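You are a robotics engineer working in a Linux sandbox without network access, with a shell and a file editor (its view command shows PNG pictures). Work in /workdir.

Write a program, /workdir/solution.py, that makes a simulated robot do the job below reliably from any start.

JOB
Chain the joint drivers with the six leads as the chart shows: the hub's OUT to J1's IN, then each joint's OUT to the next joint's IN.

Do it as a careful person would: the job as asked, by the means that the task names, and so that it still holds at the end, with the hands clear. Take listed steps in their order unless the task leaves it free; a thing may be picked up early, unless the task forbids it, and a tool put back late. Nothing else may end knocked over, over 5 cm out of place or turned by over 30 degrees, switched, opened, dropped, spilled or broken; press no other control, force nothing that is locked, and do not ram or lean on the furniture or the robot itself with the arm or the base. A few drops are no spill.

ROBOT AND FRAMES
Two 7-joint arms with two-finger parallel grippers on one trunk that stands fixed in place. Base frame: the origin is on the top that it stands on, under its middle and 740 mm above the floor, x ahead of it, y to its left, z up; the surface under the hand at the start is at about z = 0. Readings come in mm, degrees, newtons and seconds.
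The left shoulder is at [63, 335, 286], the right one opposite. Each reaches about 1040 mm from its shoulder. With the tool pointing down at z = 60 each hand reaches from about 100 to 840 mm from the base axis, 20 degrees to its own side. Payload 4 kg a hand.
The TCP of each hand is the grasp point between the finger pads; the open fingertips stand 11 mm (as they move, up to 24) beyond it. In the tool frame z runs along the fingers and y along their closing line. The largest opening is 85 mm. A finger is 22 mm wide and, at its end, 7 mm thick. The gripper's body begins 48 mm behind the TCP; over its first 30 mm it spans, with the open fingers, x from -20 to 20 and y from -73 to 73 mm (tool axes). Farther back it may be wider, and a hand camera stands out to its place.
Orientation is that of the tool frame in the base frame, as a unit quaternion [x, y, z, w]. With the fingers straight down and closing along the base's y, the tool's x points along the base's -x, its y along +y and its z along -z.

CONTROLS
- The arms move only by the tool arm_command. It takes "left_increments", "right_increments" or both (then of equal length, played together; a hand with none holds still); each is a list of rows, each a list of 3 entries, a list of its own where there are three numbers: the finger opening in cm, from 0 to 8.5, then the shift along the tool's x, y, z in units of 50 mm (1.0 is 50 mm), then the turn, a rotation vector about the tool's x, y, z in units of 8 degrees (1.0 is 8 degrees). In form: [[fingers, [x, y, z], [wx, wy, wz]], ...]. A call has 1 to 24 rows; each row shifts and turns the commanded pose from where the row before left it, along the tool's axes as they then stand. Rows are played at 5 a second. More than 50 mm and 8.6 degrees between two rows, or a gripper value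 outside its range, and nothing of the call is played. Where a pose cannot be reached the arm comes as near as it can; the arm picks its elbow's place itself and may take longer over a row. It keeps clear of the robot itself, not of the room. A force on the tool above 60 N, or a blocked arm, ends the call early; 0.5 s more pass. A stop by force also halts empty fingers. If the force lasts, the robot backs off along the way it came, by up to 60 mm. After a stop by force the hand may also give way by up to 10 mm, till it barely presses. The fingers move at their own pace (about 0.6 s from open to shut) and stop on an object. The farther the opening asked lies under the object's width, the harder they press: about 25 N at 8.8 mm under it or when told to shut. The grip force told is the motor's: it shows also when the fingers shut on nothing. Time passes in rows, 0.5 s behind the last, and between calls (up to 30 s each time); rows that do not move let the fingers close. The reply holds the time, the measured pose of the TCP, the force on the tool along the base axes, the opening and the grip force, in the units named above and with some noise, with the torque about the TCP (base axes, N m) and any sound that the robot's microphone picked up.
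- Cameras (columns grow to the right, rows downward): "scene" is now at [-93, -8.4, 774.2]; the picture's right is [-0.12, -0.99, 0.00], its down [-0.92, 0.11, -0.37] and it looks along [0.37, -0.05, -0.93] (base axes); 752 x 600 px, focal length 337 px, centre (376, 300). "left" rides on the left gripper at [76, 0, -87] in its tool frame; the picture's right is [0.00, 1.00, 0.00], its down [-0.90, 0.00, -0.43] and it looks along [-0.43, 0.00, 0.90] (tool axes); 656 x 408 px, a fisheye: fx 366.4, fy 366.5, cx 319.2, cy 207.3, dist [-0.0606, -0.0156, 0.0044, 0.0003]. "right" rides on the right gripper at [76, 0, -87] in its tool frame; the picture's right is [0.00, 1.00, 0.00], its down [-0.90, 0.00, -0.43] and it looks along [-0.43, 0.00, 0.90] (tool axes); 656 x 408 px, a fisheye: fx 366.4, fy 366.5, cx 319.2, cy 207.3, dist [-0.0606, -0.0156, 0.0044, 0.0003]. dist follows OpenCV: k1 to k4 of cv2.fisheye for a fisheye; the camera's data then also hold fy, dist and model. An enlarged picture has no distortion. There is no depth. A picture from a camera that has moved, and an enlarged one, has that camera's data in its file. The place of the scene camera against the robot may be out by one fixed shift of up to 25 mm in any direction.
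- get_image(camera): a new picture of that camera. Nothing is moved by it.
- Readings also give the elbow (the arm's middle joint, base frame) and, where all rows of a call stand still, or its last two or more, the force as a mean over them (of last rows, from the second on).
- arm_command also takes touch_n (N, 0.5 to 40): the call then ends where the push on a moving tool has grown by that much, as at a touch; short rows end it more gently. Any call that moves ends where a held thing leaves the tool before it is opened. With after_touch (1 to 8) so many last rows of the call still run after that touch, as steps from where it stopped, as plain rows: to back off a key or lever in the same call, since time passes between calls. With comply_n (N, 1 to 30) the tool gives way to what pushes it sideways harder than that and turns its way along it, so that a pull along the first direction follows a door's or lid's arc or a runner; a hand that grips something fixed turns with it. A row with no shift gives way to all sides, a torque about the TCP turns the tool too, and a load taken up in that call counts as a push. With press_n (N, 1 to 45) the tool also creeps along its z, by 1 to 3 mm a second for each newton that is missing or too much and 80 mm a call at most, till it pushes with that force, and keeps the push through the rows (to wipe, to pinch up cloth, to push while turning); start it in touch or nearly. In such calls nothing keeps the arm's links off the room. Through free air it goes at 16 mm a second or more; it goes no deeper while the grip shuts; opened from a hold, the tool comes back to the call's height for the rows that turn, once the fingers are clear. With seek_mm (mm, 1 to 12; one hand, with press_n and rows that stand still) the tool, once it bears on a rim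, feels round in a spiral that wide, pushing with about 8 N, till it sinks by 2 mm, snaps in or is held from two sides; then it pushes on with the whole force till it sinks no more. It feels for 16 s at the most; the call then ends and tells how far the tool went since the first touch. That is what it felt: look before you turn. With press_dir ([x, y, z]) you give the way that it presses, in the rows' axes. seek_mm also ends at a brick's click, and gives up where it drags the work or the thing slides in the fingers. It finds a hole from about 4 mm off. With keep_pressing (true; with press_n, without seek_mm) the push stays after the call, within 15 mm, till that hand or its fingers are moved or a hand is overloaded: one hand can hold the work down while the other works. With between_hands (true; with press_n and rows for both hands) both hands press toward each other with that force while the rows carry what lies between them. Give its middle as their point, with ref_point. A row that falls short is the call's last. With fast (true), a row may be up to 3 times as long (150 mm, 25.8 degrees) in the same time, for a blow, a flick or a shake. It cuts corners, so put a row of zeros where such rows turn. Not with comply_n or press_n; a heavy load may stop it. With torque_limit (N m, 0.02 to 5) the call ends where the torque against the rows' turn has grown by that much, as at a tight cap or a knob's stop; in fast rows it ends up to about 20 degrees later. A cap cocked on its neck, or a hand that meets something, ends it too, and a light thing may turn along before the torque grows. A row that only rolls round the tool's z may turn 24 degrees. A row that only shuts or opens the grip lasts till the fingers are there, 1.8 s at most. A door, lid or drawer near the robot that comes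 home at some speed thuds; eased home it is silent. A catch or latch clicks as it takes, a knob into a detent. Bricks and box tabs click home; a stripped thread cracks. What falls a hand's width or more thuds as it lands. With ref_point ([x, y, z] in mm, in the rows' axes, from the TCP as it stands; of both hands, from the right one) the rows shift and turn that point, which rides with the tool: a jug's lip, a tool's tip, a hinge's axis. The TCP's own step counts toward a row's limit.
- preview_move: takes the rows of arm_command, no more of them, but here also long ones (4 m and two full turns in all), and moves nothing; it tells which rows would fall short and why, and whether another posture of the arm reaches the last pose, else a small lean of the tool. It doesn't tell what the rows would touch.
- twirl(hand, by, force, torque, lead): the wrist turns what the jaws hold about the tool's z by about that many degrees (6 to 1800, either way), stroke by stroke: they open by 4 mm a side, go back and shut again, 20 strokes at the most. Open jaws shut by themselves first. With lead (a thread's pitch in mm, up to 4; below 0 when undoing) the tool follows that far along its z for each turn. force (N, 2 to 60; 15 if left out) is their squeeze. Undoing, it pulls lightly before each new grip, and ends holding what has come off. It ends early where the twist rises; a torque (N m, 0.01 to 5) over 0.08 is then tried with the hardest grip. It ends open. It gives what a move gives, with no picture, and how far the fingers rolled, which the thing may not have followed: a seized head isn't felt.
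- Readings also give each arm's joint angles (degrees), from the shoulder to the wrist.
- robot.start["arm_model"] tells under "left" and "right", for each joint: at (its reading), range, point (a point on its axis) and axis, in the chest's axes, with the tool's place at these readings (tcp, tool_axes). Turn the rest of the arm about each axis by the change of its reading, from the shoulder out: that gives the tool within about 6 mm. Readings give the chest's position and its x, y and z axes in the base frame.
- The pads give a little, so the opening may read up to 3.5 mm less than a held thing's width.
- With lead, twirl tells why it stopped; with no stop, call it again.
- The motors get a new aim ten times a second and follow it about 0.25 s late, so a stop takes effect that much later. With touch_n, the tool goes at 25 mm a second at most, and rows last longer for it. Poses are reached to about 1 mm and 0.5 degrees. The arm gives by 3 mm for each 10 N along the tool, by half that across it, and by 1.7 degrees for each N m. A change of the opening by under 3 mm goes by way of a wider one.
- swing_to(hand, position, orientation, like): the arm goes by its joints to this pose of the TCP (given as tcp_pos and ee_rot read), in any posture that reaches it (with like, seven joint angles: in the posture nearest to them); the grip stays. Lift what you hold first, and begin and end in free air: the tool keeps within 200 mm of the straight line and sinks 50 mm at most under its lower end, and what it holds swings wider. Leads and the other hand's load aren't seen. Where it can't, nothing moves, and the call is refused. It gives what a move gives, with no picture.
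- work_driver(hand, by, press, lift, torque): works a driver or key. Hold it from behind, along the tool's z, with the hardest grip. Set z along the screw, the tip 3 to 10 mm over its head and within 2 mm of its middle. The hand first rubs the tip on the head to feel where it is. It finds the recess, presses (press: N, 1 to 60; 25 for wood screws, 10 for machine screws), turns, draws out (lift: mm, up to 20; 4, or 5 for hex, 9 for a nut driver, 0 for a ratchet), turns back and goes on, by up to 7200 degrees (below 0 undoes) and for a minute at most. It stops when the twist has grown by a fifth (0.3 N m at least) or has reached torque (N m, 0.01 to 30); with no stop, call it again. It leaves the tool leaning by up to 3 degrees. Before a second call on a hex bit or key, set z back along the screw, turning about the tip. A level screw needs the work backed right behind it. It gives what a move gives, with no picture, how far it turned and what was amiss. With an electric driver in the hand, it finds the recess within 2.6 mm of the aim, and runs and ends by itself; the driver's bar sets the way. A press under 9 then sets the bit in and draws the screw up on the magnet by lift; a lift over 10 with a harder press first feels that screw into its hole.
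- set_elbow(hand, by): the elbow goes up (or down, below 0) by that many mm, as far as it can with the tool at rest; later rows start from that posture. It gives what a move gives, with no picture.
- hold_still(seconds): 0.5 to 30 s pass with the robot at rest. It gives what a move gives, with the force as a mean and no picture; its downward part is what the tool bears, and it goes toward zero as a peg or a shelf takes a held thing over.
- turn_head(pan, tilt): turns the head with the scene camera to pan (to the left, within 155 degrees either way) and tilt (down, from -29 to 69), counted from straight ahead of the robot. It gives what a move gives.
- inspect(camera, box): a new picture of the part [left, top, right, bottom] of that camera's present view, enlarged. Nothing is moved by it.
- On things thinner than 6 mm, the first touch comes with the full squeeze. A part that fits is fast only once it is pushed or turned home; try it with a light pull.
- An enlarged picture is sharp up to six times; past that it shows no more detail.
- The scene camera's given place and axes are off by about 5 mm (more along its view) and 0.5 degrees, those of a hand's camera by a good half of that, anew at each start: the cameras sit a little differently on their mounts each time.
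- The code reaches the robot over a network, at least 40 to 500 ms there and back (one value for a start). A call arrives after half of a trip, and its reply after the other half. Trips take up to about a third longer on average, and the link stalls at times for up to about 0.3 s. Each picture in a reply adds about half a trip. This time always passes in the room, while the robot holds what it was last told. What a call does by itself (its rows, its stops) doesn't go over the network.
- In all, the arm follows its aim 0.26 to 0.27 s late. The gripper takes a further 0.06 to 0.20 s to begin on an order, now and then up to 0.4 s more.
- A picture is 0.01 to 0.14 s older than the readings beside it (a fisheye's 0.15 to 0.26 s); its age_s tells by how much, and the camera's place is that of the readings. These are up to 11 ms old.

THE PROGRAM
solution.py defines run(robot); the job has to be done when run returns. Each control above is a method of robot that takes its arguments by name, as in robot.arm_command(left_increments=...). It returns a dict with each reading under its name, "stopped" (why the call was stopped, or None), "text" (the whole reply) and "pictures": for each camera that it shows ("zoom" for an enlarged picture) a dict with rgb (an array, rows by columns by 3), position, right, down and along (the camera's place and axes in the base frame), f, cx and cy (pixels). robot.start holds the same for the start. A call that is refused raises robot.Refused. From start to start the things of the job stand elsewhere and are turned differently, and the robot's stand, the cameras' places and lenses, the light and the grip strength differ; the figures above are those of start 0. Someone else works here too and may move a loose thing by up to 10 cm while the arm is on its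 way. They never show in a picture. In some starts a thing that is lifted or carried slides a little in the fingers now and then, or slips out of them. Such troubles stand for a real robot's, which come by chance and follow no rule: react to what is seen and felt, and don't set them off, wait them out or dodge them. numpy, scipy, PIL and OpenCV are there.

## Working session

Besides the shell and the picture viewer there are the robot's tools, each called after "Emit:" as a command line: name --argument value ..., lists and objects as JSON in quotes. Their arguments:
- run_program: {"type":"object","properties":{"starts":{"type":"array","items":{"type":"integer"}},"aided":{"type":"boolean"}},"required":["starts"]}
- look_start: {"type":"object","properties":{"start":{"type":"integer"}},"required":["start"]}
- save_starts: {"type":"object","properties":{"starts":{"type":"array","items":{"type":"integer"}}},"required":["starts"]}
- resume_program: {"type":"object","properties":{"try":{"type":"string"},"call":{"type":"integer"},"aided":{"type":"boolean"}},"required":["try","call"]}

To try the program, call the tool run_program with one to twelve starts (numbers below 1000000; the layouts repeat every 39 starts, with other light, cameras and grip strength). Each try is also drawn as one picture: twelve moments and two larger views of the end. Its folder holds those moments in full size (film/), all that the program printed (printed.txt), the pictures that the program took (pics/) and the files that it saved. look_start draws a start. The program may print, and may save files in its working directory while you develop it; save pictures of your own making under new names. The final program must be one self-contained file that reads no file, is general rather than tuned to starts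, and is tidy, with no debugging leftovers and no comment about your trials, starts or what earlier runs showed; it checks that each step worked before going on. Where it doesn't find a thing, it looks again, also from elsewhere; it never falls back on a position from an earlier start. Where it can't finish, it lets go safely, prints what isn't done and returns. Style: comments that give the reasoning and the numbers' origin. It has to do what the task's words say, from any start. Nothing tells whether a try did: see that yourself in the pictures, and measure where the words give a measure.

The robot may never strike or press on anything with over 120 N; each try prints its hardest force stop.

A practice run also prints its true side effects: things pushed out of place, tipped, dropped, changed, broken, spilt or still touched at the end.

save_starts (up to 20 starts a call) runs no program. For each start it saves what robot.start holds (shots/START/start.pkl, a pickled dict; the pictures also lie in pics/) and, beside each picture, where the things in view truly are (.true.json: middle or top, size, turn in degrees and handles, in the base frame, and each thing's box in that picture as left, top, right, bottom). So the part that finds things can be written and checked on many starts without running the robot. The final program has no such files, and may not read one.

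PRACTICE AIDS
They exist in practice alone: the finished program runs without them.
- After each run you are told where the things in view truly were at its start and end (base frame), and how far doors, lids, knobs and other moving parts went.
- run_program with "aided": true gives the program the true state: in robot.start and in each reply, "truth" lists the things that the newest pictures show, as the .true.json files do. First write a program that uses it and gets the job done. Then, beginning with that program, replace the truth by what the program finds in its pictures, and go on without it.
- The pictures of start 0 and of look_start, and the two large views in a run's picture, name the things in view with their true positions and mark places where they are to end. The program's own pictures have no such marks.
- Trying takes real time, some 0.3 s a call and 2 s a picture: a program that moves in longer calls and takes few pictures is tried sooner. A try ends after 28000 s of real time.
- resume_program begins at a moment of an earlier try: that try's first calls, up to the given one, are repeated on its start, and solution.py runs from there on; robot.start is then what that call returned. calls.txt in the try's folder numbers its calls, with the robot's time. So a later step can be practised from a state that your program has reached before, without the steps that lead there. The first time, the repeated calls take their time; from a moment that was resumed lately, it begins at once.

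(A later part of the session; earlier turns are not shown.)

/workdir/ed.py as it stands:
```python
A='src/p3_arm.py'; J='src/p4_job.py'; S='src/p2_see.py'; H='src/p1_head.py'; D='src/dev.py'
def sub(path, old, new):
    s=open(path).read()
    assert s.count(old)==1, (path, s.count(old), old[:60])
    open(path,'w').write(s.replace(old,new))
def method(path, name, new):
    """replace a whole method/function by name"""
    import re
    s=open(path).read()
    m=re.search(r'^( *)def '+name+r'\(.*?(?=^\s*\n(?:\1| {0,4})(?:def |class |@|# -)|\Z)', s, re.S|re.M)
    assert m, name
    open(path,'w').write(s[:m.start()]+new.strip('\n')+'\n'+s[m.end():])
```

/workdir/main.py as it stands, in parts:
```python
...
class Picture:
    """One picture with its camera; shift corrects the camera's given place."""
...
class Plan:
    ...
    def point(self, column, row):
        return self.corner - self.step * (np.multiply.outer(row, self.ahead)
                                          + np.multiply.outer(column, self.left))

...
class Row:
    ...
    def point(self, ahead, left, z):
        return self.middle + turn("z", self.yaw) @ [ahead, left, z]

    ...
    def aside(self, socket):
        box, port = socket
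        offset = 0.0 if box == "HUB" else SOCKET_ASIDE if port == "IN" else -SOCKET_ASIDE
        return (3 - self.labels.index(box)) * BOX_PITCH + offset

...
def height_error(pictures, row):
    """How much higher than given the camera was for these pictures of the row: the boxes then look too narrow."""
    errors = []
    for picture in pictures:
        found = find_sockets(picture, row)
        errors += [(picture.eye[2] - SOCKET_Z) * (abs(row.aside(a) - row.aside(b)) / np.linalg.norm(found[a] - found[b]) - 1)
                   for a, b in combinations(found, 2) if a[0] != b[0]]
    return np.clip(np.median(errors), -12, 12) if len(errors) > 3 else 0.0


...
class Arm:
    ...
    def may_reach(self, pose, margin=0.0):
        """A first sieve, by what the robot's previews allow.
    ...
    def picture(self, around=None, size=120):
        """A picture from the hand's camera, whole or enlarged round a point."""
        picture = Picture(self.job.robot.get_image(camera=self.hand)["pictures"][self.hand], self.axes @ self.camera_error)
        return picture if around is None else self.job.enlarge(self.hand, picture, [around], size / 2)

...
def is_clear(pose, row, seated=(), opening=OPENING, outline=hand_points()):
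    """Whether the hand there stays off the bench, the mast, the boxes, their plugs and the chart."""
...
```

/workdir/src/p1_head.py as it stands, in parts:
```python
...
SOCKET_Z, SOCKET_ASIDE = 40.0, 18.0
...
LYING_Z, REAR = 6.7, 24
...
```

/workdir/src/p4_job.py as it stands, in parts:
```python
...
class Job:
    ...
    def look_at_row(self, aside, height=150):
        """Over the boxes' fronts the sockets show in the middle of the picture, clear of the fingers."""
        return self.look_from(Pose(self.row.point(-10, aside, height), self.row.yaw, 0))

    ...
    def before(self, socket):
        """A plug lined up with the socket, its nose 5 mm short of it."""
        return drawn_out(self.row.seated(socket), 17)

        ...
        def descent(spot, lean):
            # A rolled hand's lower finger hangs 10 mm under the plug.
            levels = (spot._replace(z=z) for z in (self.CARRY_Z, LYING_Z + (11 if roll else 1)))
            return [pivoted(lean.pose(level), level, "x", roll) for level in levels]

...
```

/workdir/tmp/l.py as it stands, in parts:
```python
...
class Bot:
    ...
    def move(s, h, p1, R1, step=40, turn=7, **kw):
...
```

```bash
cd /workdir && sed -n 1,380p src/p4_job.py
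```

```text
# ---------------------------------------------------------------------------- the job

# One way to handle a plug. If it isn't direct, the plug is only brought to where it is handier.
Move = namedtuple("Move", "cost arm plug handle socket grip direct")


class Job:
    # Loose plugs travel with their axis this high: over the seated ones and their cables.
    CARRY_Z = 72.0
    # From this height a whole lead, 370 mm long when it hangs, clears them too.
    FETCH_Z = 410.0
    # A lead that lies this far from its link would drag its other plug through them.
    FAR = 280.0
    # A plain move costs 5 and one among hanging cables 50. A plug that takes more than this is stuck.
    PATIENCE = 110.0
    # The cost of a spot from which no single grip takes a plug to its socket.
    UNHANDY = 25.0

    def __init__(self, robot):
        self.robot, self.readings = robot, robot.start
        self.arms = [Arm(self, "right"), Arm(self, "left")]
        self.arm = None         # the arm at work; the other one is parked
        self.hands = self.arms  # the arms that may take the present lead from where it lies
        self.row = None
        self.loose = {colour: [] for colour in LEADS}   # the loose plugs as last seen
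        self.seated = {}        # socket: colour of the plug that is home in it
        self.leads = {}         # link: colour of its lead
        self.tried = []         # the moves so far, so that one which changed nothing isn't repeated
        self.laid = []          # likewise the spots on which plugs were laid down
        self.pushes = {}        # socket: the arms and grips that suit it
        self.effort = 0.0       # the cost of the moves since a plug last went in
        self.rolls = 0          # how often a plug was found on its side
        self.sounds = []

    def call(self, control, **arguments):
        self.readings = getattr(self.robot, control)(**arguments)
        self.sounds += [line for line in self.readings["text"].splitlines() if line.startswith("heard")]
        return self.readings

    def heard(self, sound):
        """Whether that sound has come since it was last asked for."""
        count = len(self.sounds)
        self.sounds = [line for line in self.sounds if sound not in line]
        return len(self.sounds) < count

    def enlarge(self, camera, picture, points, margin):
        """An enlarged picture of the part of this one that holds the points."""
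        pixels, size = picture.pixel(points), picture.rgb.shape[1::-1]
        low = np.clip(pixels.min(0) - margin, 0, np.subtract(size, 40))
        high = np.clip(pixels.max(0) + margin, low + 40, size)
        reply = self.robot.inspect(camera=camera, box=[int(v) for v in (*low, *high)])
        return Picture(reply["pictures"]["zoom"], picture.eye - picture.data["position"])

    def use(self, arm):
        """Bring this arm in, after parking the other."""
        if arm is self.arm:
            return
        if self.arm is not None and not self.arm.park():
            raise GaveUp(f"the {self.arm.hand} arm can't get out of the way")
        self.arm = arm
        if not arm.unpark():
            raise GaveUp(f"the {arm.hand} arm can't get to the bench")

    def look_from(self, pose):
        """A picture from this pose over the bench, or from as near to it as the hand gets."""
        # Each arm works best across the trunk.
        if self.arm is None or pose.point[1] * self.arm.side > 200:
            self.use(self.arms[0] if pose.point[1] > 0 else self.arms[1])
        arm, middle = self.arm, np.array([240, -100 * self.arm.side, pose.point[2] + 20])
        arm.rise(110)
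        arm.opening = 85.0
        for share in np.linspace(0, 1, 9):
            view = shifted(pose, share * (middle - pose.point))
            way = arm.route(view) if arm.may_reach(view, 12) else None
            if way is not None:
                break
        else:
            arm.rise(300)
            arm.unpark()
            way = []
        arm.go(*way, view)
        return arm.picture()

    def look_down(self, x, y, height, pitch=15):
        """A picture with the camera over this point. Leant by 15 degrees it looks nearly straight down."""
        pose = Pose(np.array([max(x, 90), y, height]), 0, pitch)
        return self.look_from(shifted(pose, -tool_axes(pose) @ CAMERA))

    def look_at_row(self, aside, height=150):
        """Over the boxes' fronts the sockets show in the middle of the picture, clear of the fingers."""
        return self.look_from(Pose(self.row.point(-10, aside, height), self.row.yaw, 0))

    # ------------------------------------------------------------------ finding things

    def read_labels(self):
        """The rough row and the scene picture that it was read from."""
        for head in (None, (0, 62), (-20, 55), (20, 55)):
            if head:
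                self.call("turn_head", pan=head[0], tilt=head[1])
            whole = Picture(self.robot.get_image(camera="scene")["pictures"]["scene"])
            scene = self.enlarge("scene", whole, [(x, y, 0) for x in (0, 400) for y in (-480, 380)], 5)
            rough = read_row(scene) or read_row(whole)
            if rough:
                return rough, scene
        raise GaveUp("the labels of the boxes can't be read")

    def measure_row(self):
        """Measure the sockets with both hands' cameras, which calibrates these as well."""
        for height in (150, 190):
            sightings = []
            for arm in self.arms[::-1]:
                self.use(arm)
                arm.calibrate()
                pictures = [self.look_at_row(-across * arm.side - self.row.middle[1], height) for across in (-110, 30, 170)]
                error = -SIGHT / SIGHT[2] * height_error(pictures, self.row)
                arm.camera_error += error
                for picture in pictures:
                    picture.eye += arm.axes @ error
                    sightings += find_sockets(picture, self.row).items()
            row = fit_row(self.row, sightings)
            if row:
                return row
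        raise GaveUp("the sockets can't be made out")

    def find_things(self):
        self.row, scene = self.read_labels()
        row = self.measure_row()
        # The row also shows how far the scene camera is out, so its picture gives the leads' places.
        scene.eye, self.row = scene.eye + row.middle - self.row.middle, row
        finder = self.finder(scene, (90, -50), (380, 1000))
        for colour in LEADS:
            self.loose[colour] = finder.find(colour, 1.0)[:2]
            if not self.loose[colour]:
                self.locate(colour)

    def finder(self, picture, middle, size, step=1.0):
        """A PlugFinder for the bench, blind to the boxes, the seated plugs and the robot itself."""
        plan = Plan(picture, (*middle, LYING_Z), size, step)
        plan.hide([self.row.point(x, y, z) for x in (0, 65) for y in (-320, 320) for z in (0, BOX_TOP)])
        for socket in self.seated:
            plan.hide(on_plug(self.row.seated(socket), corners((-30, 0, 9, 9, 7, 7))))
        ring = FOOT_RADIUS * np.array([turn("z", angle)[:, 0] for angle in range(0, 360, 30)])
        for foot in FEET:
            plan.hide(np.vstack([foot + ring, foot + ring + (0, 0, 30)]))
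        if picture.eye[2] > BRACKET[1][2] + 30:
            plan.hide([(x, y, z) for x, _, _ in BRACKET for _, y, _ in BRACKET for _, _, z in BRACKET])
        if picture.eye[2] < 600:
            for outline in self.arm.finger_outlines():
                plan.hide(outline)
        return PlugFinder(plan, wood_tint(picture, self.row))

    def locate(self, colour):
        """A lead's loose plugs and the view that shows them; it looks further till it has them."""
        face, wanted = self.row.middle[0], 2 - list(self.seated.values()).count(colour)
        # A lead that hasn't been seen yet is most likely hidden by the mast.
        expected = np.mean([p.y for p in self.loose[colour]] or 0.0)
        sweep = sorted(range(-300, 301, 150), key=lambda y: abs(y - expected))
        # Upright, the camera sees to the foot of the boxes; leant by 35 degrees it looks back past the mast.
        views = ([(face - 105, expected, 15), (face - 80, expected - 60, 0), (150, expected + 60, 35)]
                 + [(x, y, pitch) for x, pitch in ((face - 105, 15), (150, 35), (face - 80, 0)) for y in sweep])
        best = [], None
        for count, (x, y, pitch) in enumerate(views):
            finder = self.finder(self.look_down(x, y, 320, pitch), (110, y), (380, 600))
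            best = max(best, (finder.find(colour)[:wanted], finder), key=lambda found: len(found[0]))
            if len(best[0]) == wanted or best[0] and count >= 2:
                self.loose[colour] = best[0]
                return best
        raise GaveUp(f"no loose {colour} plug can be found")

    def look_closely(self, plug):
        """The plug seen from straight above, where hanging cables show in their true places, or None."""
        x, y, _ = on_plug(plug, [-25, 0, 0])
        finder = self.finder(self.look_down(x, y, 240), (x - 20, y), (240, 300), 0.7)
        near = [p for p in finder.find(plug.colour, 0.25) if gap(p, plug) < 20]
        return self.clutter(finder, min(near, key=lambda p: gap(p, plug))) if near else None

    def clutter(self, finder, plug):
        # A lead that is plugged in keeps within 70 mm of its two sockets, left and right.
        spans = {colour: self.span(link) + (-70, 70) for link, colour in self.leads.items() if self.begun(link)}
        return Clutter(finder, plug, spans)

    def begun(self, link):
        return any(socket in self.seated for socket in link)

    def span(self, link):
        return np.sort([self.row.seated(socket).y for socket in link])

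    def buried(self, plug, link):
        """Under how many of the links before this one a plug lies; one just beside it counts in part."""
        # A lead that is plugged in reaches about 150 mm out from the boxes.
        near = np.clip((self.row.local(place(plug))[0] + 190) / 40, 0, 1)
        return near * sum(np.clip(min(plug.y - low, high - plug.y) / 50 + 0.7, 0, 1)
                          for low, high in map(self.span, LINKS[:LINKS.index(link)]))

    def travel(self, link, colour):
        return abs(np.mean([p.y for p in self.loose[colour]]) - self.span(link).mean())

    def choose_lead(self, link):
        """The free lead for this link, such that the leads still to come don't get buried under it.

        That matters more than a short way: a buried lead is hard to grip and ends up woven into the others.
        """
        links = [other for other in LINKS if other not in self.leads]
        colours = [colour for colour in LEADS if colour not in self.leads.values()]

        def cost(other, colour):
            way = self.travel(other, colour) / self.FAR
            buried = np.mean([self.buried(plug, other) for plug in self.loose[colour]])
            # For the last link the bench is free, so a far lead can be lifted out and brought over whole.
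            return 0.2 + buried / 2 if way > 1 and other == LINKS[-1] else 2 * way ** 4 + buried

        _, choice = linear_sum_assignment([[cost(other, colour) for colour in colours] for other in links])
        return colours[choice[links.index(link)]]

    def proud(self, picture, socket, colour):
        """How far the plug in this socket stands out from home, or None if there is none."""
        home = self.row.seated(socket, colour)
        plan = Plan(picture, body_middle(home), (90, 60), 0.5, home.heading)
        return PlugFinder(plan, wood_tint(picture, self.row)).proud(home)

    # ------------------------------------------------------------------ planning a move

    def grips(self, clutter):
        """(cost, handle, grip) for the ways to grip a lying plug."""
        plug, options = clutter.plug, []
        vain = [move for move in self.tried if gap(move.plug, plug) < 10]
        for handle, back in clutter.holds():
            tips = on_plug(handle, [-back, 0, 0])
            # A poor fit means that the plug lies askew or on its twin; then the cable is the safer hold.
            base = 4 + back / 20 if back > REAR else 4 * (back < 8) + 12 * (plug.score < 0.6)
            base += sum(5 * (np.linalg.norm(on_plug(m.handle, [-m.grip.back, 0, 0]) - tips) < 12) for m in vain)
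            for pitch, wide in product((0, 10, -10, 15, 22, -20, 30, 40, 50), (True, False)):
                cost = base + clutter.in_the_way(handle, Grip(back, pitch, False, wide=wide))
                # Only a hand that leans sideways gets at a plug beyond an arm's foot.
                rolls = (0, -10, 10, -18, 18) if back <= 20 and not wide else (0,)
                for grip in (Grip(back, pitch, reverse, roll, wide) for reverse in (False, True) for roll in rolls):
                    again = sum(2 * (m.grip[1:3] == grip[1:3]) + (m.grip.wide == wide) for m in vain)
                    options.append((cost + grip.awkwardness + again, handle, grip))
        return options

    def approach(self, grip, handle):
        """Poses from above the hanging cables down to the grasp."""
        return [drawn_back(grip.pose(handle), mm) for mm in (60, 30, 0)]

    def gets_at(self, arm, grip, handle, margin=0.0):
        return all(arm.may_reach(pose, margin) and is_clear(pose, self.row, self.seated, grip.opening)
                   for pose in self.approach(grip, handle))

    def carry(self, grip, plug, goal):
        """Poses that lift a held plug, carry it and lower it to the goal."""
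        lift, over = self.CARRY_Z - plug.z, goal._replace(z=self.CARRY_Z)
        up = drawn_back(grip.pose(plug), lift) if grip.pitch > 25 else shifted(grip.pose(plug), [0, 0, lift])
        # The straight way to a socket right before an arm's foot would graze that foot.
        tight = any(np.hypot(goal.x - x, goal.y - y) < 160 for x, y, _ in FEET[1:])
        return [up, *map(grip.level.pose, [over._replace(y=plug.y)] * tight + [over, goal])]

    def before(self, socket):
        """A plug lined up with the socket, its nose 5 mm short of it."""
        return drawn_out(self.row.seated(socket), 17)

    def way_in(self, move):
        """The high poses and the low ones that take a held plug to just before its socket."""
        link, before = link_of(move.socket), self.before(move.socket)
        middle = self.span(link).mean()
        side, stops = np.sign(before.y - middle), [before]
        # A loop reaches up to 186 mm out from the boxes, and off the bench it would lodge on the mast's foot. So the
        # second plug goes outward, which draws the loop off, and comes back low, which lays it under the foot's rim.
        if (np.hypot(self.row.middle[0] - 186, middle) < FOOT_RADIUS and self.begun(link)
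                and all(side * (self.row.seated(socket).y - before.y) < 0 for socket in self.seated)):
            # 28 mm aside, the fingers pass the next plug and the camera passes the mast's bracket.
            near = drawn_out(before, 20)._replace(y=before.y + 28 * side)
            stops = [before._replace(y=before.y + 115 * side, z=3 * LYING_Z), near._replace(z=LYING_Z + 2), near, before]
        return self.carry(move.grip, move.handle, stops[0])[:-1], [move.grip.level.pose(stop) for stop in stops]

    def inserts(self, arm, grip, socket):
        """Whether this grip suits the push into the socket."""
        poses = map(grip.level.pose, (self.before(socket), self.row.seated(socket)))
        return grip.on_body and all(arm.may_reach(pose) and is_clear(pose, self.row) for pose in poses)

    def hemmed(self, plug):
        """How closely a lying plug is shut in between the boxes and a seated plug, from 0 to 1."""
        ahead, left, _ = self.row.local(place(plug))
        nearest = min((abs(left - self.row.aside(socket)) for socket in self.seated), default=np.inf)
        return np.clip((ahead + 70) / 25, 0, 1) * np.clip((90 - nearest) / 30, 0, 1)

    def pairings(self, plugs, link, far):
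        """(plug, socket, cost). The lead's left leg goes to the left, so that it doesn't twist into a loop."""
        sockets = sorted((s for s in link if s not in self.seated), key=self.row.aside)
        if len(plugs) < len(sockets):
            sockets = [min(sockets, key=lambda s: abs(self.row.seated(s).y - plugs[0].y))]
        if len(plugs) == 1:
            return [(plugs[0], sockets[0], 0.0)]
        # The legs are compared half way to the bend, since the plugs themselves may lie crossed.
        plugs = sorted(plugs, key=lambda p: drawn_out(p, 85).y)
        pairings = []
        for plug, twin, socket, outward in zip(plugs, plugs[::-1], sockets, (-1, 1)):
            # The first plug has to draw away from its twin, or it pushes that one ahead of it and ends up over it.
            # Even so the twin creeps toward the boxes, which may leave the fingers no room.
            spread = outward * (self.row.seated(socket).y - twin.y)
            cost = np.clip(90 - spread, 0, 120) / 2 + 8 * self.hemmed(twin)
            if far:
                # Carried by its leading leg, a lead trails its other plug toward the open middle of the bench.
                cost = 30.0 * (spread < 0)
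            pairings.append((plug, socket, cost))
        return pairings

    def plan(self, choices):
        """The cheapest move that the robot can make, and the way to it, given (clutter, socket, cost)."""
        def hopeless(move):
            return (not self.gets_at(move.arm, move.grip, move.handle)
                    or move.direct and not self.inserts(move.arm, move.grip, move.socket))

        moves = [Move(cost + extra + 8 * (not direct), arm, clutter.plug, handle, socket, grip, direct)
                 for clutter, socket, extra in choices for cost, handle, grip in self.grips(clutter)
                 for arm in self.hands for direct in {False, grip.on_body}]
        # Only the arm at work can be asked what it reaches. A change of arms takes 15 s, so each weighs more.
        change = 2.5
        while moves := list(dropwhile(hopeless, sorted(moves, key=lambda m: m.cost + change * (m.arm is not self.arm)))):
            _, arm, _, handle, socket, grip, direct = moves[0]
            change += 3 * (arm is not self.arm)
            self.use(arm)
            path = self.approach(grip, handle)
            if direct:
                path += [*chain(*self.way_in(moves[0])), grip.level.pose(self.row.seated(socket))]
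            way = arm.route(*path)
            if way is not None:
                return moves[0], way
            # Grips that differ only by a few mm along the plug stand or fall together.
            moves = [m for m in moves if abs(m.grip.back - grip.back) > 10
                     or (m.arm, m.handle, m.grip[1:4], m.direct) != (arm, handle, grip[1:4], direct)]
        raise GaveUp(f"no hand gets at the {choices[0][0].plug.colour} plug")

    def pushing_grips(self, socket):
        """(arm, grip) for the ways to push the present lead into the socket, the easiest first."""
        if socket not in self.pushes:
            self.pushes[socket] = [(arm, grip) for grip in PUSHING_GRIPS for arm in self.arms
                                   if self.inserts(arm, grip, socket)]
        return [(arm, grip) for arm, grip in self.pushes[socket] if arm in self.hands]

    def handiness(self, spot, socket):
        """The cost of taking a plug from this spot to the socket."""
        # The margin allows for the plug springing back a little when it is let go.
        return next((grip.awkwardness for arm, grip in self.pushing_grips(socket) or product(self.hands, PUSHING_GRIPS)
                     if self.gets_at(arm, grip, spot, 12)), self.UNHANDY)

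    def spots(self, colour, anchor=None):
        """Places for a plug in front of the row. If its twin is plugged in, the cable turns it away from that."""
        points = [self.row.point(ahead, left, LYING_Z) for ahead in range(-35, -136, -20) for left in range(-320, 321, 16)]
        return [Plug(colour, x, y, z, self.row.yaw + (np.clip((y - anchor.y) / 4, -40, 40) if anchor else 0), 0.0)
                for x, y, z in points]

    # ------------------------------------------------------------------ handling a plug

    def pick(self, move, way):
        """Close the fingers on the plug or its cable. Returns the move as it then stands, or None if they miss."""
        arm, grip = move.arm, move.grip
        above, _, grasp = self.approach(grip, move.handle)
        arm.opening = grip.opening
        if not arm.go(*way, above):
            return None
        # A plug that has been laid down may lie on another one and hide it; fingers low down would take both.
        laid = any(spot.colour == move.plug.colour for spot in self.laid)
        if laid and grip.on_body and arm.go(shifted(grasp, [0, 0, 15]), step=5, touch_n=6):
            arm.fingers(9.0)
            if arm.width > 12:
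                arm.fingers(0.0)
                return move._replace(direct=False)
            arm.fingers(grip.opening)
        if not arm.go(grasp, step=5, touch_n=6):
            if 5 < arm.point[2] - grasp.point[2] < 10 and not grip.on_cable:
                # A fingertip stands on a plug. Feeling round for the gap shifts that plug, and maybe this one.
                arm.press(DOWN[:, 2], 6, 1.0, seek_mm=5)
                arm.go(grasp, step=5, touch_n=6)
                move = move._replace(direct=False)
            high = arm.point[2] - grasp.point[2]
            if high > (3 if grip.on_cable else 5):
                return None
            move = move._replace(grip=grip._replace(high=high), direct=move.direct and high < 3.5)
        arm.fingers(0.0)
        # The body measures 13 by 15 mm and 19.6 across its corners. One cable reads up to 3.5 mm, two over 6.
```

```bash
cd /workdir && sed -n 381,760p src/p4_job.py
```

```text
        return move if (0.5 < arm.width < 4.8 if grip.on_cable else 8.0 < arm.width < 20.5) else None

    def slide_out(self, move, clutter):
        """Slide the held plug over the bench, out from under other leads. Returns the move from there on."""
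        _, arm, plug, handle, socket, grip, _ = move
        options = []
        for angle in range(-100, 101, 25):
            for length in (20, 35, 50, 70):
                dx, dy, _ = -length * turn("z", handle.heading + angle)[:, 0]
                spot, goal = (p._replace(x=p.x + dx, y=p.y + dy) for p in (plug, handle))
                if self.gets_at(arm, grip, goal):
                    # Pulled sideways by a long stretch of cable, the plug lags behind.
                    cost = clutter.in_the_way(handle, grip._replace(wide=False), goal) + abs(angle) * grip.back / 2000
                    cost += (clutter.covers(spot, grip.back) / 5 if move.direct
                             else self.handiness(spot, socket) + clutter.crowding(spot))
                    options.append((cost + length / 30, spot, goal._replace(z=LYING_Z + 2)))
        for _, spot, goal in sorted(options)[:6]:
            if arm.allows(grip.pose(goal)):
                arm.go(grip.pose(goal), step=5, touch_n=7)
                return move._replace(plug=spot, handle=goal)
        return move

    def let_go(self):
        """Open just wide enough to clear the plug and draw back, feeling for a cable on a finger."""
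        arm = self.arm
        arm.fingers(max(arm.opening, OPENING))
        goal = drawn_back(arm.pose, 60)
        for _ in range(3):
            if arm.go(goal, step=5, touch_n=5):
                return
            # Giving way to its pull slackens the cable, so that it drops off the opened fingers.
            pull = arm.reading("contact_force") * (1, 1, 0)
            give = 12 * pull / max(np.linalg.norm(pull), 1.0)
            arm.opening = 45.0
            arm.go(shifted(arm.pose, give), step=4, touch_n=7)
            goal = shifted(goal, give)
        arm.go(goal, step=5)

    def insert(self, grip, socket):
        """Push the held plug, which stands before the socket, home. True if it snapped in."""
        arm, before = self.arm, self.before(socket)
        self.heard("snap")
        # A cable that runs over another lead lifts its plug's tail, so a nose that points down is allowed for
        # first. The tip of such a nose lay 2 mm low, on the bench; that of one which lay on something was high.
        for tilt, rise, seek in ((0, 0, None), (0, 2, 4), (9, 0, 8), (-9, -5, 5)):
            pose = pivoted(grip.pose(before), before, "y", -tilt)
            pose = shifted(pose if not tilt or arm.allows(pose) else grip.pose(before), [0, 0, rise])
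            arm.go(pose, step=4)
            # The nose rubs with about 11 N and latches below 20 N.
            arm.press(self.row.ahead, 22, 2.4, **({"seek_mm": seek} if seek else {}))
            # The nose meets the box after 5 mm.
            entered = (arm.point - pose.point) @ self.row.ahead > 9
            if self.heard("snap") or entered and self.ease_in(grip, socket):
                return True
            arm.go(pose, step=4)
            if entered:
                break
        return False

    def ease_in(self, grip, socket):
        """Free a nose that has wedged part way in, as one does that is over 5 degrees askew. True if it snaps."""
        arm, home = self.arm, self.row.seated(socket)
        # Rocked the one way, the plug lines up; rocked the other way, the socket turns it in the pads.
        for angle in (-11, 11):
            rocked = (pivoted(arm.pose, drawn_out(home, NOSE[1]), "y", share * angle) for share in (1, 0.5))
            pose = next(filter(arm.allows, rocked), None)
            if pose is not None:
                arm.press(self.row.ahead, 24, 0.8, [pose, arm.pose])
                if self.heard("snap"):
                    return True
        # At this force it creeps in the pads, which leaves it free to line up.
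        arm.press(self.row.ahead, 38, 1.6)
        if self.heard("snap"):
            return True
        # By now it has crept so far that the hand meets the box. The socket holds it while the hand grips anew.
        arm.fingers(OPENING)
        arm.go(grip.pose(drawn_out(home, 6)), step=4)
        arm.fingers(0.0)
        arm.press(self.row.ahead, 24, 2.0)
        return self.heard("snap")

    def put_down(self, move, clutter, twin, roll=0):
        """Lay the held plug on a free spot from which one grip takes it on to the socket.

        The twin is the lead's other plug. With a roll, the plug is turned about its length on the way.
        """
        _, arm, plug, handle, socket, grip, _ = move
        side = np.sign(self.row.seated(socket).y - self.span(link_of(socket)).mean())
        anchor = twin if self.begun(link_of(socket)) else None

        def descent(spot, lean):
            # A rolled hand's lower finger hangs 10 mm under the plug.
            levels = (spot._replace(z=z) for z in (self.CARRY_Z, LYING_Z + (11 if roll else 1)))
            return [pivoted(lean.pose(level), level, "x", roll) for level in levels]

        def cost(spot):
            # Crossing its twin would twist the lead, and crossing other leads may wind it round them.
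            crossed = max(0.0, (90 if anchor else 40) - side * (spot.y - twin.y)) / 3 + clutter.crossed(spot) / 30
            again = sum(5 * (gap(spot, other) < 25) for other in self.laid if other.colour == plug.colour)
            return self.handiness(spot, socket) + clutter.crowding(spot) + crossed + again + gap(spot, plug) / 60

        # A hand that leans steeply, as it must by the mast, would meet the boxes; it rights itself on the way.
        leans = {grip, grip.level} | {grip.level._replace(pitch=p) for p in (22, 10) if 0 < grip.pitch - p <= 30}
        # The cable between the boots is about 300 mm long.
        options = [(cost(spot) + (grip.pitch - lean.pitch) / 15 + abs(lean.roll) / 5, spot, lean)
                   for spot in self.spots(plug.colour, anchor) + [drawn_out(clutter.plug, 15)] for lean in leans
                   if gap(spot, twin) < 220 and self.gets_at(arm, lean, spot)
                   and all(arm.may_reach(pose) and is_clear(pose, self.row, self.seated) for pose in descent(spot, lean))]
        for _, spot, lean in sorted(options)[:25] + [(0, handle, grip)]:
            across = [self.carry(grip, handle, spot)[0], lean.pose(spot._replace(z=self.CARRY_Z))]
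            down = descent(spot, lean)
            if arm.allows(*across, *down) and is_clear(down[-1], self.row, self.seated):
                # Fingers that stand too wide may hold another lead's cable as well.
                arm.go(*across, down[0], **({"step": 5, "touch_n": 7} if roll else {"step": 20}))
                arm.go(down[1], step=5, touch_n=5)
                self.loose[plug.colour] = [spot]
                self.laid.append(spot)
                return
        if roll:
            self.put_down(move, clutter, twin)

    def fetch(self, move, link):
        """Lift a whole lead by the held plug, carry it over the others and let it down by its link.

        If the move is direct, the plug itself stays in the air, and the move from there on is returned.
        """
        _, arm, plug, handle, socket, _, direct = move
        grip, other, self.hands, self.effort = move.grip.level, link[socket == link[0]], self.arms, 0.0
        side = np.sign(self.row.aside(other) - self.row.aside(socket))

        def landings(spot):
            """Where the plugs come to lie: the lead takes its U again, and that springs back and round."""
            ends = [(other, 55, 98, 52)] if direct else [(other, 92, 58, 37), (socket, 18, 6, 20)]
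            return [(spot._replace(x=spot.x - back, y=spot.y + side * aside, heading=spot.heading + side * angle), goal)
                    for goal, back, aside, angle in ends]

        # With the inner socket filled first, the other plug may be pushed too close to an arm's foot.
        if direct and side * self.span(link).mean() > 0:
            direct = self.handiness(*landings(self.before(socket)._replace(z=LYING_Z))[0]) < self.UNHANDY

        def cost(spot):
            total = sum(self.handiness(*landing) for landing in landings(spot))
            # The U's legs come down 46 mm apart, and should keep 50 mm from the seated plugs. Other leads' loops
            # begin 100 mm from the boxes, and beyond the row's ends there may be no bench.
            for leg, goal in [(spot._replace(y=spot.y + 46 * side), other)] + [(spot, socket)] * (not direct):
                ahead, left, _ = self.row.local(place(leg))
                total += (sum(max(0.0, 50 - abs(left - self.row.aside(s))) for s in self.seated)
                          + max(0.0, -55 - ahead) / 4 + max(0.0, abs(left) - 330) + gap(leg, self.before(goal)) / 60)
            return total

        def descents(spot):
            # The hanging plug meets the bench first, and must not swing onto the boxes.
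            over = [grip.pose(drawn_out(spot, 25)._replace(z=z)) for z in (self.FETCH_Z, 250)]
            if direct:
                return [over + [grip.pose(self.before(socket)._replace(y=spot.y, z=self.CARRY_Z))]]
            # A plug that is only let go may as well hang its nose, if the arm has to lean more than it did.
            leans = [grip._replace(pitch=grip.pitch + more) for more in (0, 10, 20, 30)]
            return [over + [lean.pose(spot._replace(z=z)) for z in (self.CARRY_Z, LYING_Z + 1)]
                    for lean in leans if self.gets_at(arm, lean, spot)]

        options = [(spot, path) for spot in self.spots(plug.colour)
                   if gap(spot, self.before(socket)) < 200 or not direct
                   for path in descents(spot) if all(map(arm.may_reach, path))]
        top = plug._replace(x=200, y=np.clip(plug.y, -170, 170), z=self.FETCH_Z, heading=0)
        lift = [self.carry(move.grip, handle, top)[0], grip.pose(top)]
        for spot, path in sorted(options, key=lambda option: cost(option[0]))[:40]:
            if not arm.allows(*lift, *path):
                continue
            if not arm.go(*lift, step=5, touch_n=7):
                # The lead has caught on another one.
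                arm.go(lift[0], move.grip.pose(handle._replace(z=LYING_Z + 3)), step=5, touch_n=7)
                return None
            self.loose[plug.colour] = [end for end, _ in landings(spot)]
            arm.go(path[0], step=12)
            arm.play(arm.still(10))
            arm.go(*path[1:3], step=12)
            if direct:
                low = self.before(socket)._replace(colour=plug.colour, y=spot.y, z=self.CARRY_Z)
                return move._replace(plug=low, handle=low, grip=grip)
            arm.go(path[3], step=5, touch_n=5)
            break
        return None

    def plug_in(self, link):
        """One attempt to get one more end of this link's lead into its socket."""
        colour = self.leads[link]
        plugs, survey = self.locate(colour)
        far = self.travel(link, colour) > self.FAR and not self.begun(link)
        # Only the arm on the link's own side reaches high enough over it to let a whole lead down.
        self.hands = [arm for arm in self.arms if not far or arm.side * self.span(link).mean() > 0]
        stuck = self.effort > self.PATIENCE
        planned, _ = self.plan([(self.clutter(survey, plug), socket, cost)
                                for plug, socket, cost in self.pairings(plugs, link, far)])
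        self.effort += planned.cost + 5
        around = self.clutter(survey, planned.plug)
        clutter = self.look_closely(planned.plug)
        if clutter is None:
            if not any(gap(move.plug, planned.plug) < 5 for move in self.tried):
                self.tried.append(planned)
                return
            # It hasn't been moved, as two surveys agree; the close view just doesn't show it.
            clutter = around
        try:
            move, way = self.plan([(clutter, planned.socket, 0.0)])
        except GaveUp:
            # The survey showed more of the cable.
            clutter = around
            move, way = self.plan([(clutter, planned.socket, 0.0)])
        self.tried.append(move)
        twins = [plug for plug in plugs if plug is not planned.plug]
        twin = (twins + [self.row.seated(s) for s in link if s != move.socket])[0]
        # Hanging also undoes a twist or a heap, and gets the other plug out from behind an arm's foot.
        whole = far or stuck or bool(move.grip.roll and twins)
        move = self.pick(move, way)
        self.finish(move, move is not None and self.deliver(move, link, whole, twin, clutter, around))

    def finish(self, move, snapped):
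        self.let_go()
        if snapped:
            self.seated[move.socket], self.effort = move.plug.colour, 0.0
            self.check([move.socket])

    def deliver(self, move, link, whole, twin, clutter, around):
        """Take the plug that has just been gripped to its socket, or else to a handier place. True if it is in.

        Whole tells whether all of the lead is to be lifted on the way.
        """
        arm, grip, colour = move.arm, move.grip, move.plug.colour
        upright = not grip.on_body or 13.9 < arm.width < 16.5
        direct = move.direct and upright
        # A far lead that is merely dropped by its link lies in a heap, so a few moves are spent on getting a grip
        # that goes right on into the socket.
        rather_wait = (whole and not direct and (self.pushing_grips(move.socket) or not grip.on_body)
                       and sum(other.plug.colour == colour for other in self.tried) <= 3)
        # A cable that lies over the plug would ride along, and a plug on a long stretch of cable would dangle.
        if clutter.covers(move.plug, grip.back) > 15 or grip.back > 50:
            move = self.slide_out(move, clutter)
            self.loose[colour] = [move.plug]
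            if not grip.on_body or rather_wait:
                return False
        if whole and not rather_wait:
            move = self.fetch(move._replace(direct=direct), link)
            if move is None:
                return False
        elif not upright:
            # A lead whose bend stands on edge holds its plugs on their sides. It topples one way or the other.
            self.rolls += 1
            self.effort += 20
            self.put_down(move, around, twin, roll=45 * (-1) ** self.rolls)
            return False
        elif not move.direct:
            self.put_down(move, around, twin)
            return False
        if self.take_to_socket(move):
            return True
        if arm.width > 1.0:
            here = self.before(move.socket)._replace(colour=colour)
            move = move._replace(plug=here, handle=here, grip=grip.level)
            self.put_down(move, around, self.loose[colour][0] if whole else twin)
        return False

    def take_to_socket(self, move):
        """Carry the held plug to its socket and push it home. True if it snapped in."""
        arm, (high, low) = move.arm, self.way_in(move)
        return (arm.go(*high, step=20) and arm.go(*low, step=5, touch_n=7)
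                and arm.width > 10 and self.insert(move.grip.level, move.socket))

    def take_hold(self, socket, out, first):
        """Shut the fingers on a plug that stands so many mm out of its socket. Returns the grip, or None."""
        plug = drawn_out(self.row.seated(socket), out)
        for arm, grip in product(sorted(self.arms, key=lambda a: a is not first), PUSHING_GRIPS):
            if self.inserts(arm, grip, socket):
                self.use(arm)
                arm.opening = OPENING
                above, _, grasp = path = self.approach(grip, plug)
                way = arm.route(*path)
                if way is not None and arm.go(*way, above):
                    arm.go(grasp, step=5, touch_n=6)
                    arm.fingers(0.0)
                    return grip if arm.width > 12 else None
        return None

    def push_home(self, socket, out):
        """Press in a plug that stands out of its socket by so many mm. True if it is home."""
        grip, home = self.take_hold(socket, out, self.arm), False
        if grip is not None:
            self.heard("snap")
            self.arm.press(self.row.ahead, 22, 2.0)
            # One that only seemed to stand out doesn't snap. If in doubt it is drawn out and put in anew.
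            home = self.heard("snap") or out < 6
            if not home:
                self.draw_out(grip, socket)
                home = self.insert(grip, socket)
        self.let_go()
        return home

    def draw_out(self, grip, socket):
        self.arm.go(grip.pose(self.before(socket)), step=3)
        # This pop is no mishap.
        self.heard("pop")

    def start_over(self, link):
        """Pull out a lead's first plug and lift the lead by it, to free the second one from where it is stuck."""
        socket = next(socket for socket in link if socket in self.seated)
        self.effort = 0.0
        grip = self.take_hold(socket, 0.0, max(self.arms, key=lambda arm: arm.side * self.span(link).mean()))
        move = None
        if grip is not None:
            plug = self.before(socket)._replace(colour=self.seated.pop(socket))
            self.draw_out(grip, socket)
            move = self.fetch(Move(0.0, self.arm, plug, plug, socket, grip, True), link)
        self.finish(move, move is not None and self.take_to_socket(move))

    def check(self, sockets, popped=False):
        """Look at these seated plugs; press in one that stands out and strike off one that is gone."""
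        # A white plug mirrors its box and may seem 7 mm out, so unless something has popped, its snap counts for more.
        limit, picture, middle = 3 if popped else 8, None, np.inf
        for socket in sorted(sockets, key=self.row.aside):
            aside, colour = self.row.aside(socket), self.seated[socket]
            if abs(aside - middle) > 60:
                middle = aside + (50 if len(sockets) > 1 else 0)
                picture = self.look_at_row(middle)
            out = self.proud(picture, socket, colour)
            if out is None or out > limit:
                out = self.proud(self.look_at_row(aside, 130), socket, colour)
            if (out is None or out > limit) and not self.push_home(socket, out or 0.0):
                del self.seated[socket]

    def open_links(self):
        return [link for link in LINKS if not all(socket in self.seated for socket in link)]

    def work(self):
        for arm in self.arms[::-1]:
            arm.park()
        self.find_things()
        attempts = dict.fromkeys(LINKS, 0)
        while self.open_links():
            link = self.open_links()[0]
            if link not in self.leads:
                self.leads[link] = self.choose_lead(link)
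            attempts[link] += 1
            if attempts[link] > 40:
                raise GaveUp(f"the {self.leads[link]} lead won't go in")
            half_in = self.begun(link)
            try:
                if half_in and self.effort > self.PATIENCE:
                    self.start_over(link)
                else:
                    self.plug_in(link)
            except GaveUp:
                if not half_in or self.effort == np.inf:
                    raise
                self.effort = np.inf
            # A plug that is pulled out pops.
            while self.heard("pop"):
                self.check(list(self.seated), popped=True)
            if not self.open_links():
                self.check(list(self.seated))


def run(robot):
    job = Job(robot)
    try:
        job.work()
    except (GaveUp, robot.Refused) as reason:
        print("Stopped:", reason)
    if job.arm is not None:
        job.let_go()
        job.arm.park()
    missing = [" ".join(socket) for link in LINKS for socket in link if socket not in job.seated]
    print("Not plugged: " + ", ".join(missing) if missing else "The chain is complete.")
```

```bash
cd /workdir && cat > tmp/e7.py <<'EOF'
from ed import *
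sub(S, '''        errors += [(picture.eye[2] - SOCKET_Z) * (abs(row.aside(a) - row.aside(b)) / np.linalg.norm(found[a] - found[b]) - 1)
                   for a, b in combinations(found, 2) if a[0] != b[0]]
''', '''        ratios = [abs(row.aside(a) - row.aside(b)) / np.linalg.norm(found[a] - found[b])
                  for a, b in combinations(found, 2) if a[0] != b[0]]
        errors += [(picture.eye[2] - SOCKET_Z) * (ratio - 1) for ratio in ratios]
''')
sub(A, '''        picture = Picture(self.job.robot.get_image(camera=self.hand)["pictures"][self.hand], self.axes @ self.camera_error)
''', '''        data = self.job.robot.get_image(camera=self.hand)["pictures"][self.hand]
        picture = Picture(data, self.axes @ self.camera_error)
''')
sub(J, '''                pictures = [self.look_at_row(-across * arm.side - self.row.middle[1], height) for across in (-110, 30, 170)]
''', '''                pictures = [self.look_at_row(-across * arm.side - self.row.middle[1], height)
                            for across in (-110, 30, 170)]
''')
sub(J, '''            stops = [before._replace(y=before.y + 115 * side, z=3 * LYING_Z), near._replace(z=LYING_Z + 2), near, before]
''', '''            outward = before._replace(y=before.y + 115 * side, z=3 * LYING_Z)
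            stops = [outward, near._replace(z=LYING_Z + 2), near, before]
''')
sub(J, '''        while moves := list(dropwhile(hopeless, sorted(moves, key=lambda m: m.cost + change * (m.arm is not self.arm)))):
''', '''
        def price(move):
            return move.cost + change * (move.arm is not self.arm)

        while moves := list(dropwhile(hopeless, sorted(moves, key=price))):
''')
sub(J, '''        points = [self.row.point(ahead, left, LYING_Z) for ahead in range(-35, -136, -20) for left in range(-320, 321, 16)]
''', '''        points = [self.row.point(ahead, left, LYING_Z)
                  for ahead in range(-35, -136, -20) for left in range(-320, 321, 16)]
''')
sub(J, '''                   and all(arm.may_reach(pose) and is_clear(pose, self.row, self.seated) for pose in descent(spot, lean))]
''', '''                   and all(arm.may_reach(p) and is_clear(p, self.row, self.seated) for p in descent(spot, lean))]
''')
EOF
PYTHONPATH=. python3 tmp/e7.py && awk 'length>120{print FILENAME": "FNR": "length}' src/p*.py; cat src/dev.py; cat tmp/x_loop.py; mkdir -p bak/src_033 && cp src/* bak/src_033/
```

```text
# ======================= DEV ONLY =======================
import pickle, time, traceback, builtins
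np.set_printoptions(precision=1, suppress=True, linewidth=250)
_LOG = open('dev.log', 'w')
def _log(*a):
    builtins.print(*a, file=_LOG, flush=True)
def print(*a):
    _log('PRINT', *a); builtins.print(*a)
def _f(v):
    if isinstance(v, Plug): return f'{(v.colour or "-")[:3]}({v.x:.1f},{v.y:.1f},{v.z:.0f},h{v.heading:.1f},s{v.score:.2f})'
    if isinstance(v, Pose): return f'P({v.point[0]:.1f},{v.point[1]:.1f},{v.point[2]:.1f},y{v.yaw:.0f},p{v.pitch:.0f})'
    if isinstance(v, Move): return f'M({v.cost:.1f} {v.arm.hand} {_f(v.plug)} {v.socket} {_f(v.grip)} {v.direct})'
    if isinstance(v, Clutter): return 'C:' + _f(v.plug)
    if isinstance(v, Grip): return 'G'+str((*v[:3],v.wide))+(f'r{v.roll}' if v.roll else '')+(f'+{v.high:.1f}' if v.high else '')
    if isinstance(v, Arm): return v.hand
    if isinstance(v, (PlugFinder, Picture, Job)): return '_'
    if isinstance(v, Row): return f'Row({v.middle},{v.yaw:.2f})'
    if isinstance(v, (list, tuple)): return '[' + ' '.join(map(_f, v)) + ']'
    if isinstance(v, (float, np.floating)): return f'{v:.1f}'
    return str(v)
class _Robot:
    def __init__(s, r):
        s._r = r; s.start = r.start; s.Refused = r.Refused; s.n = 0; s.t = 0; s.stops = []; s.pops = 0; s.cut = False
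    def __getattr__(s, name):
        fn = getattr(s._r, name)
        def call(**kw):
            s.n += 1
            if s.t > DEV_LIMIT and not s.cut:
                s.cut = True; raise s.Refused('dev time limit')
            try: r = fn(**kw)
            except s.Refused as e:
                _log(f'   #{s.n} {name} REFUSED {e}'); raise
            h = kw.get('hand') or ('left' if 'left_increments' in kw else 'right')
            if 't' in r and h + '_tcp_pos' in r:
                s.t = r['t']
                extra = [l for l in r['text'].split('\n') if not l.startswith(('t:', 'left', 'right', 'chest', 'head'))]
                s.pops += 'pop' in r['text']
                _log(f'   #{s.n} t{r["t"]:.0f} {name[:5]} {h[0]}', {k: v for k, v in kw.items() if k in ('touch_n', 'press_n', 'seek_mm')} or '', np.array(r[h + '_tcp_pos']), 'F', np.array(r[h + '_contact_force']), 'w', r[h + '_grip_width'], 'q', np.round(r[h + '_joint angles']).astype(int), r['stopped'] or '', ' / '.join(extra)[:200])
            elif name == 'preview_move':
                _log(f'   #{s.n} preview {h[0]}', r['text'][:200].replace('\n', ' / '))
            else:
                _log(f'   #{s.n} {name} {kw}')
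            return r
        return call
_count = {}
def _trace(cls, name):
    fn = getattr(cls, name)
    def w(*a, **k):
        _log('>', name, *map(_f, a[1:]), k or '')
        r = fn(*a, **k)
        _log('<', name, _f(r))
        _count[name] = _count.get(name, 0) + 1
        return r
    setattr(cls, name, w)
for _n in DEV_TRACE:
    if hasattr(Job, _n): _trace(Job, _n)
_run = run
_init = Job.__init__
def _keep(self, robot):
    global _job
    _job = self; _init(self, robot)
Job.__init__ = _keep
def run(robot):
    r = _Robot(robot)
    try:
        _run(r)
    except Exception:
        _log(traceback.format_exc()); builtins.print(traceback.format_exc()[-600:])
    try:
        _log('ROW', _f(_job.row), [a.camera_error for a in _job.arms])
        z = robot.inspect(camera='scene', box=[200, 190, 560, 450])['pictures']['zoom']['rgb']
        cv2.imwrite('end.png', np.asarray(z)[:, :, ::-1])
    except Exception:
        _log(traceback.format_exc())
    builtins.print('seated', len(_job.seated), 'pops', r.pops, 't', int(r.t), *[f'{k}:{v}' for k, v in _count.items() if k in ('plug_in', 'insert', 'put_down', 'slide_out', 'push_home', 'fetch', 'start_over')], 'tried', len(_job.tried))

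del LINKS[2:]
def _choose(self, link):
    return ['white', 'blue'][LINKS.index(link)]
Job.choose_lead = _choose
_pi = Job.plug_in
def _plug_in(self, link):
    _pi(self, link)
    if link == LINKS[1] and any(s in self.seated for s in link):
        _log('SIDE')
        self.look_down(130, -130, 260, 35)
Job.plug_in = _plug_in
_trace(Job, 'tuck')
_plan = Job.plan
def _plan2(self, choices):
    if choices[0][1] == ('J1', 'OUT') and ('J2', 'IN') in self.seated:
        self.hands = self.arms[1:]
    return _plan(self, choices)
Job.plan = _plan2
```

```bash
cd /workdir && diff bak/src_030/p4_job.py src/p4_job.py; ls tmp/e*.py; cat tmp/rp.py
```

```text
114c114,115
<                 pictures = [self.look_at_row(-across * arm.side - self.row.middle[1], height) for across in (-110, 30, 170)]
---
>                 pictures = [self.look_at_row(-across * arm.side - self.row.middle[1], height)
>                             for across in (-110, 30, 170)]
179,180c180
<         spans = {colour: self.span(link) + (-70, 70)
<                  for link, colour in self.leads.items() if any(socket in self.seated for socket in link)}
---
>         spans = {colour: self.span(link) + (-70, 70) for link, colour in self.leads.items() if self.begun(link)}
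182a183,185
>     def begun(self, link):
>         return any(socket in self.seated for socket in link)
> 
233c236
<                 rolls = (0, -10, 10, -18, 18) if back < 15 and not wide else (0,)
---
>                 rolls = (0, -10, 10, -18, 18) if back <= 20 and not wide else (0,)
247c250
<     def carry(self, grip, plug, goal, height=CARRY_Z):
---
>     def carry(self, grip, plug, goal):
249c252
<         lift, over = height - plug.z, goal._replace(z=height)
---
>         lift, over = self.CARRY_Z - plug.z, goal._replace(z=self.CARRY_Z)
258a262,276
>     def way_in(self, move):
>         """The high poses and the low ones that take a held plug to just before its socket."""
>         link, before = link_of(move.socket), self.before(move.socket)
>         middle = self.span(link).mean()
>         side, stops = np.sign(before.y - middle), [before]
>         # A loop reaches up to 186 mm out from the boxes, and off the bench it would lodge on the mast's foot. So the
>         # second plug goes outward, which draws the loop off, and comes back low, which lays it under the foot's rim.
>         if (np.hypot(self.row.middle[0] - 186, middle) < FOOT_RADIUS and self.begun(link)
>                 and all(side * (self.row.seated(socket).y - before.y) < 0 for socket in self.seated)):
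>             # 28 mm aside, the fingers pass the next plug and the camera passes the mast's bracket.
>             near = drawn_out(before, 20)._replace(y=before.y + 28 * side)
>             outward = before._replace(y=before.y + 115 * side, z=3 * LYING_Z)
>             stops = [outward, near._replace(z=LYING_Z + 2), near, before]
>         return self.carry(move.grip, move.handle, stops[0])[:-1], [move.grip.level.pose(stop) for stop in stops]
> 
302,303c320,325
<         while moves := list(dropwhile(hopeless, sorted(moves, key=lambda m: m.cost + change * (m.arm is not self.arm)))):
<             _, arm, plug, handle, socket, grip, direct = moves[0]
---
> 
>         def price(move):
>             return move.cost + change * (move.arm is not self.arm)
> 
>         while moves := list(dropwhile(hopeless, sorted(moves, key=price))):
>             _, arm, _, handle, socket, grip, direct = moves[0]
308c330
<                 path += self.carry(grip, plug, self.before(socket)) + [grip.level.pose(self.row.seated(socket))]
---
>                 path += [*chain(*self.way_in(moves[0])), grip.level.pose(self.row.seated(socket))]
332c354,355
<         points = [self.row.point(ahead, left, LYING_Z) for ahead in range(-35, -136, -20) for left in range(-320, 321, 16)]
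---
>         points = [self.row.point(ahead, left, LYING_Z)
>                   for ahead in range(-35, -136, -20) for left in range(-320, 321, 16)]
452,454c475,476
<         link = next(link for link in LINKS if socket in link)
<         side = np.sign(self.row.seated(socket).y - self.span(link).mean())
<         anchor = twin if any(end in self.seated for end in link) else None
---
>         side = np.sign(self.row.seated(socket).y - self.span(link_of(socket)).mean())
>         anchor = twin if self.begun(link_of(socket)) else None
473c495
<                    and all(arm.may_reach(pose) and is_clear(pose, self.row, self.seated) for pose in descent(spot, lean))]
---
>                    and all(arm.may_reach(p) and is_clear(p, self.row, self.seated) for p in descent(spot, lean))]
526c548,549
<         options = [(spot, path) for spot in self.spots(plug.colour) if gap(spot, self.before(socket)) < 200
---
>         options = [(spot, path) for spot in self.spots(plug.colour)
>                    if gap(spot, self.before(socket)) < 200 or not direct
552c575
<         far = self.travel(link, colour) > self.FAR and not any(socket in self.seated for socket in link)
---
>         far = self.travel(link, colour) > self.FAR and not self.begun(link)
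618c641
<         if self.take_to_socket(move, link):
---
>         if self.take_to_socket(move):
626c649
<     def take_to_socket(self, move, link):
---
>     def take_to_socket(self, move):
628,636c651,653
<         arm, grip, before = move.arm, move.grip.level, self.before(move.socket)
<         # A loop reaches up to 186 mm out from the boxes. If that is as far as the mast, it would lodge on the mast's
<         # foot when it is lifted, so its plug stays low unless there is a seated one to pass.
<         by_mast = np.hypot(self.row.middle[0] - 186, self.span(link).mean()) < FOOT_RADIUS
<         low, high = sorted((move.handle.y, before.y))
<         free = not any(low - 20 < self.row.seated(socket).y < high + 20 for socket in self.seated)
<         *across, end = self.carry(move.grip, move.handle, before, SOCKET_Z if by_mast and free else self.CARRY_Z)
<         return (arm.go(*across, step=20) and arm.go(end, step=5, touch_n=7)
<                 and arm.width > 10 and self.insert(grip, move.socket))
---
>         arm, (high, low) = move.arm, self.way_in(move)
>         return (arm.go(*high, step=20) and arm.go(*low, step=5, touch_n=7)
>                 and arm.width > 10 and self.insert(move.grip.level, move.socket))
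682c699
<         self.finish(move, move is not None and self.take_to_socket(move, link))
---
>         self.finish(move, move is not None and self.take_to_socket(move))
714c731
<             half_in = any(socket in self.seated for socket in link)
---
>             half_in = self.begun(link)
tmp/e1.py
tmp/e2.py
tmp/e21.py
tmp/e22.py
tmp/e23.py
tmp/e3.py
tmp/e4.py
tmp/e5.py
tmp/e6.py
tmp/e7.py
tmp/exp_map.py
# offline replay of planning situations from dev logs
import sys,json,glob,re,pickle
sys.path.insert(0,'/workdir')
from main import *
st=pickle.load(open('/workdir/shots/0/start.pkl','rb'))
class R: start=st
CT=np.array([[0,1,0],[-0.9,0,-0.43],[-0.43,0,0.9]]); _E={}
def load(f):
    d=json.load(open(f[:-4]+'.json')); d['rgb']=cv2.imread(f)[:,:,::-1].copy()
    run=f.split('/pics')[0]
    if run not in _E:
        l=[l for l in open(run+'/dev.log') if l.startswith('ROW')][0]
        _E[run]=eval(l[l.index(') [')+2:].replace('array','np.array'))
    e=_E[run][int('left' in f.split('/')[-1])] if 'scene' not in f and 'zoom' not in f else None
    return Picture(d, (0,0,0) if e is None else np.array([d['right'],d['down'],d['along']]).T@CT@e)
def cases(run):
    """yield (attempt, job, clutter, socket, line) at each pick"""
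    lines=open(f'/workdir/runs/{run}/dev.log').read().split('\n')
    m=re.search(r'ROW Row\(\[ *(\S+) +(\S+).*?\],(\S+)\)','\n'.join(lines)); row=Row((float(m[1]),float(m[2])),float(m[3]),"HUB J2 J1 J4 J3 J6 J5".split())
    pics=[f for f in sorted(glob.glob(f'/workdir/runs/{run}/pics/*.png'),key=lambda f:int(f.split('/')[-1].split('_')[0])) if not f.split('/')[-1].startswith('000')]
    job=Job(R); job.row=row; k=-1; n=-1
    for l in lines:
        if re.search(r'#\d+ (get_image|inspect)',l): k+=1
        if l.startswith('> plug_in'): n+=1
        if l.startswith('< insert True'): job.seated[socket]=col
        m=re.match(r"> pick M\(\S+ (\w+) (\w+)\((\S+?),(\S+?),.*?\('(\w+)', '(\w+)'\)",l)
        if m:
            col=[c for c in LEADS if c.startswith(m[2])][0]; x,y=float(m[3]),float(m[4]); socket=(m[5],m[6])
            job.leads[next(k for k in LINKS if socket in k)]=col
            job.arm=job.arms[m[1]=='left']
            def get(k=k,x=x,y=y,col=col):
                pic=load(pics[k]); plan=Plan(pic,(x-40,y,LYING_Z),(240,300),0.7)
                plan.hide([row.point(a, b, z) for a in (0, 65) for b in (-320, 320) for z in (0, BOX_TOP)])
                for s in job.seated: plan.hide(on_plug(row.seated(s), corners((-30, 0, 9, 9, 7, 7))))
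                f=PlugFinder(plan,wood_tint(pic,row)); ps=f.find(col,0.25)
                return job.clutter(f,min(ps,key=lambda p:np.hypot(p.x-x,p.y-y))) if ps else None
            yield n,job,get,socket,l
```

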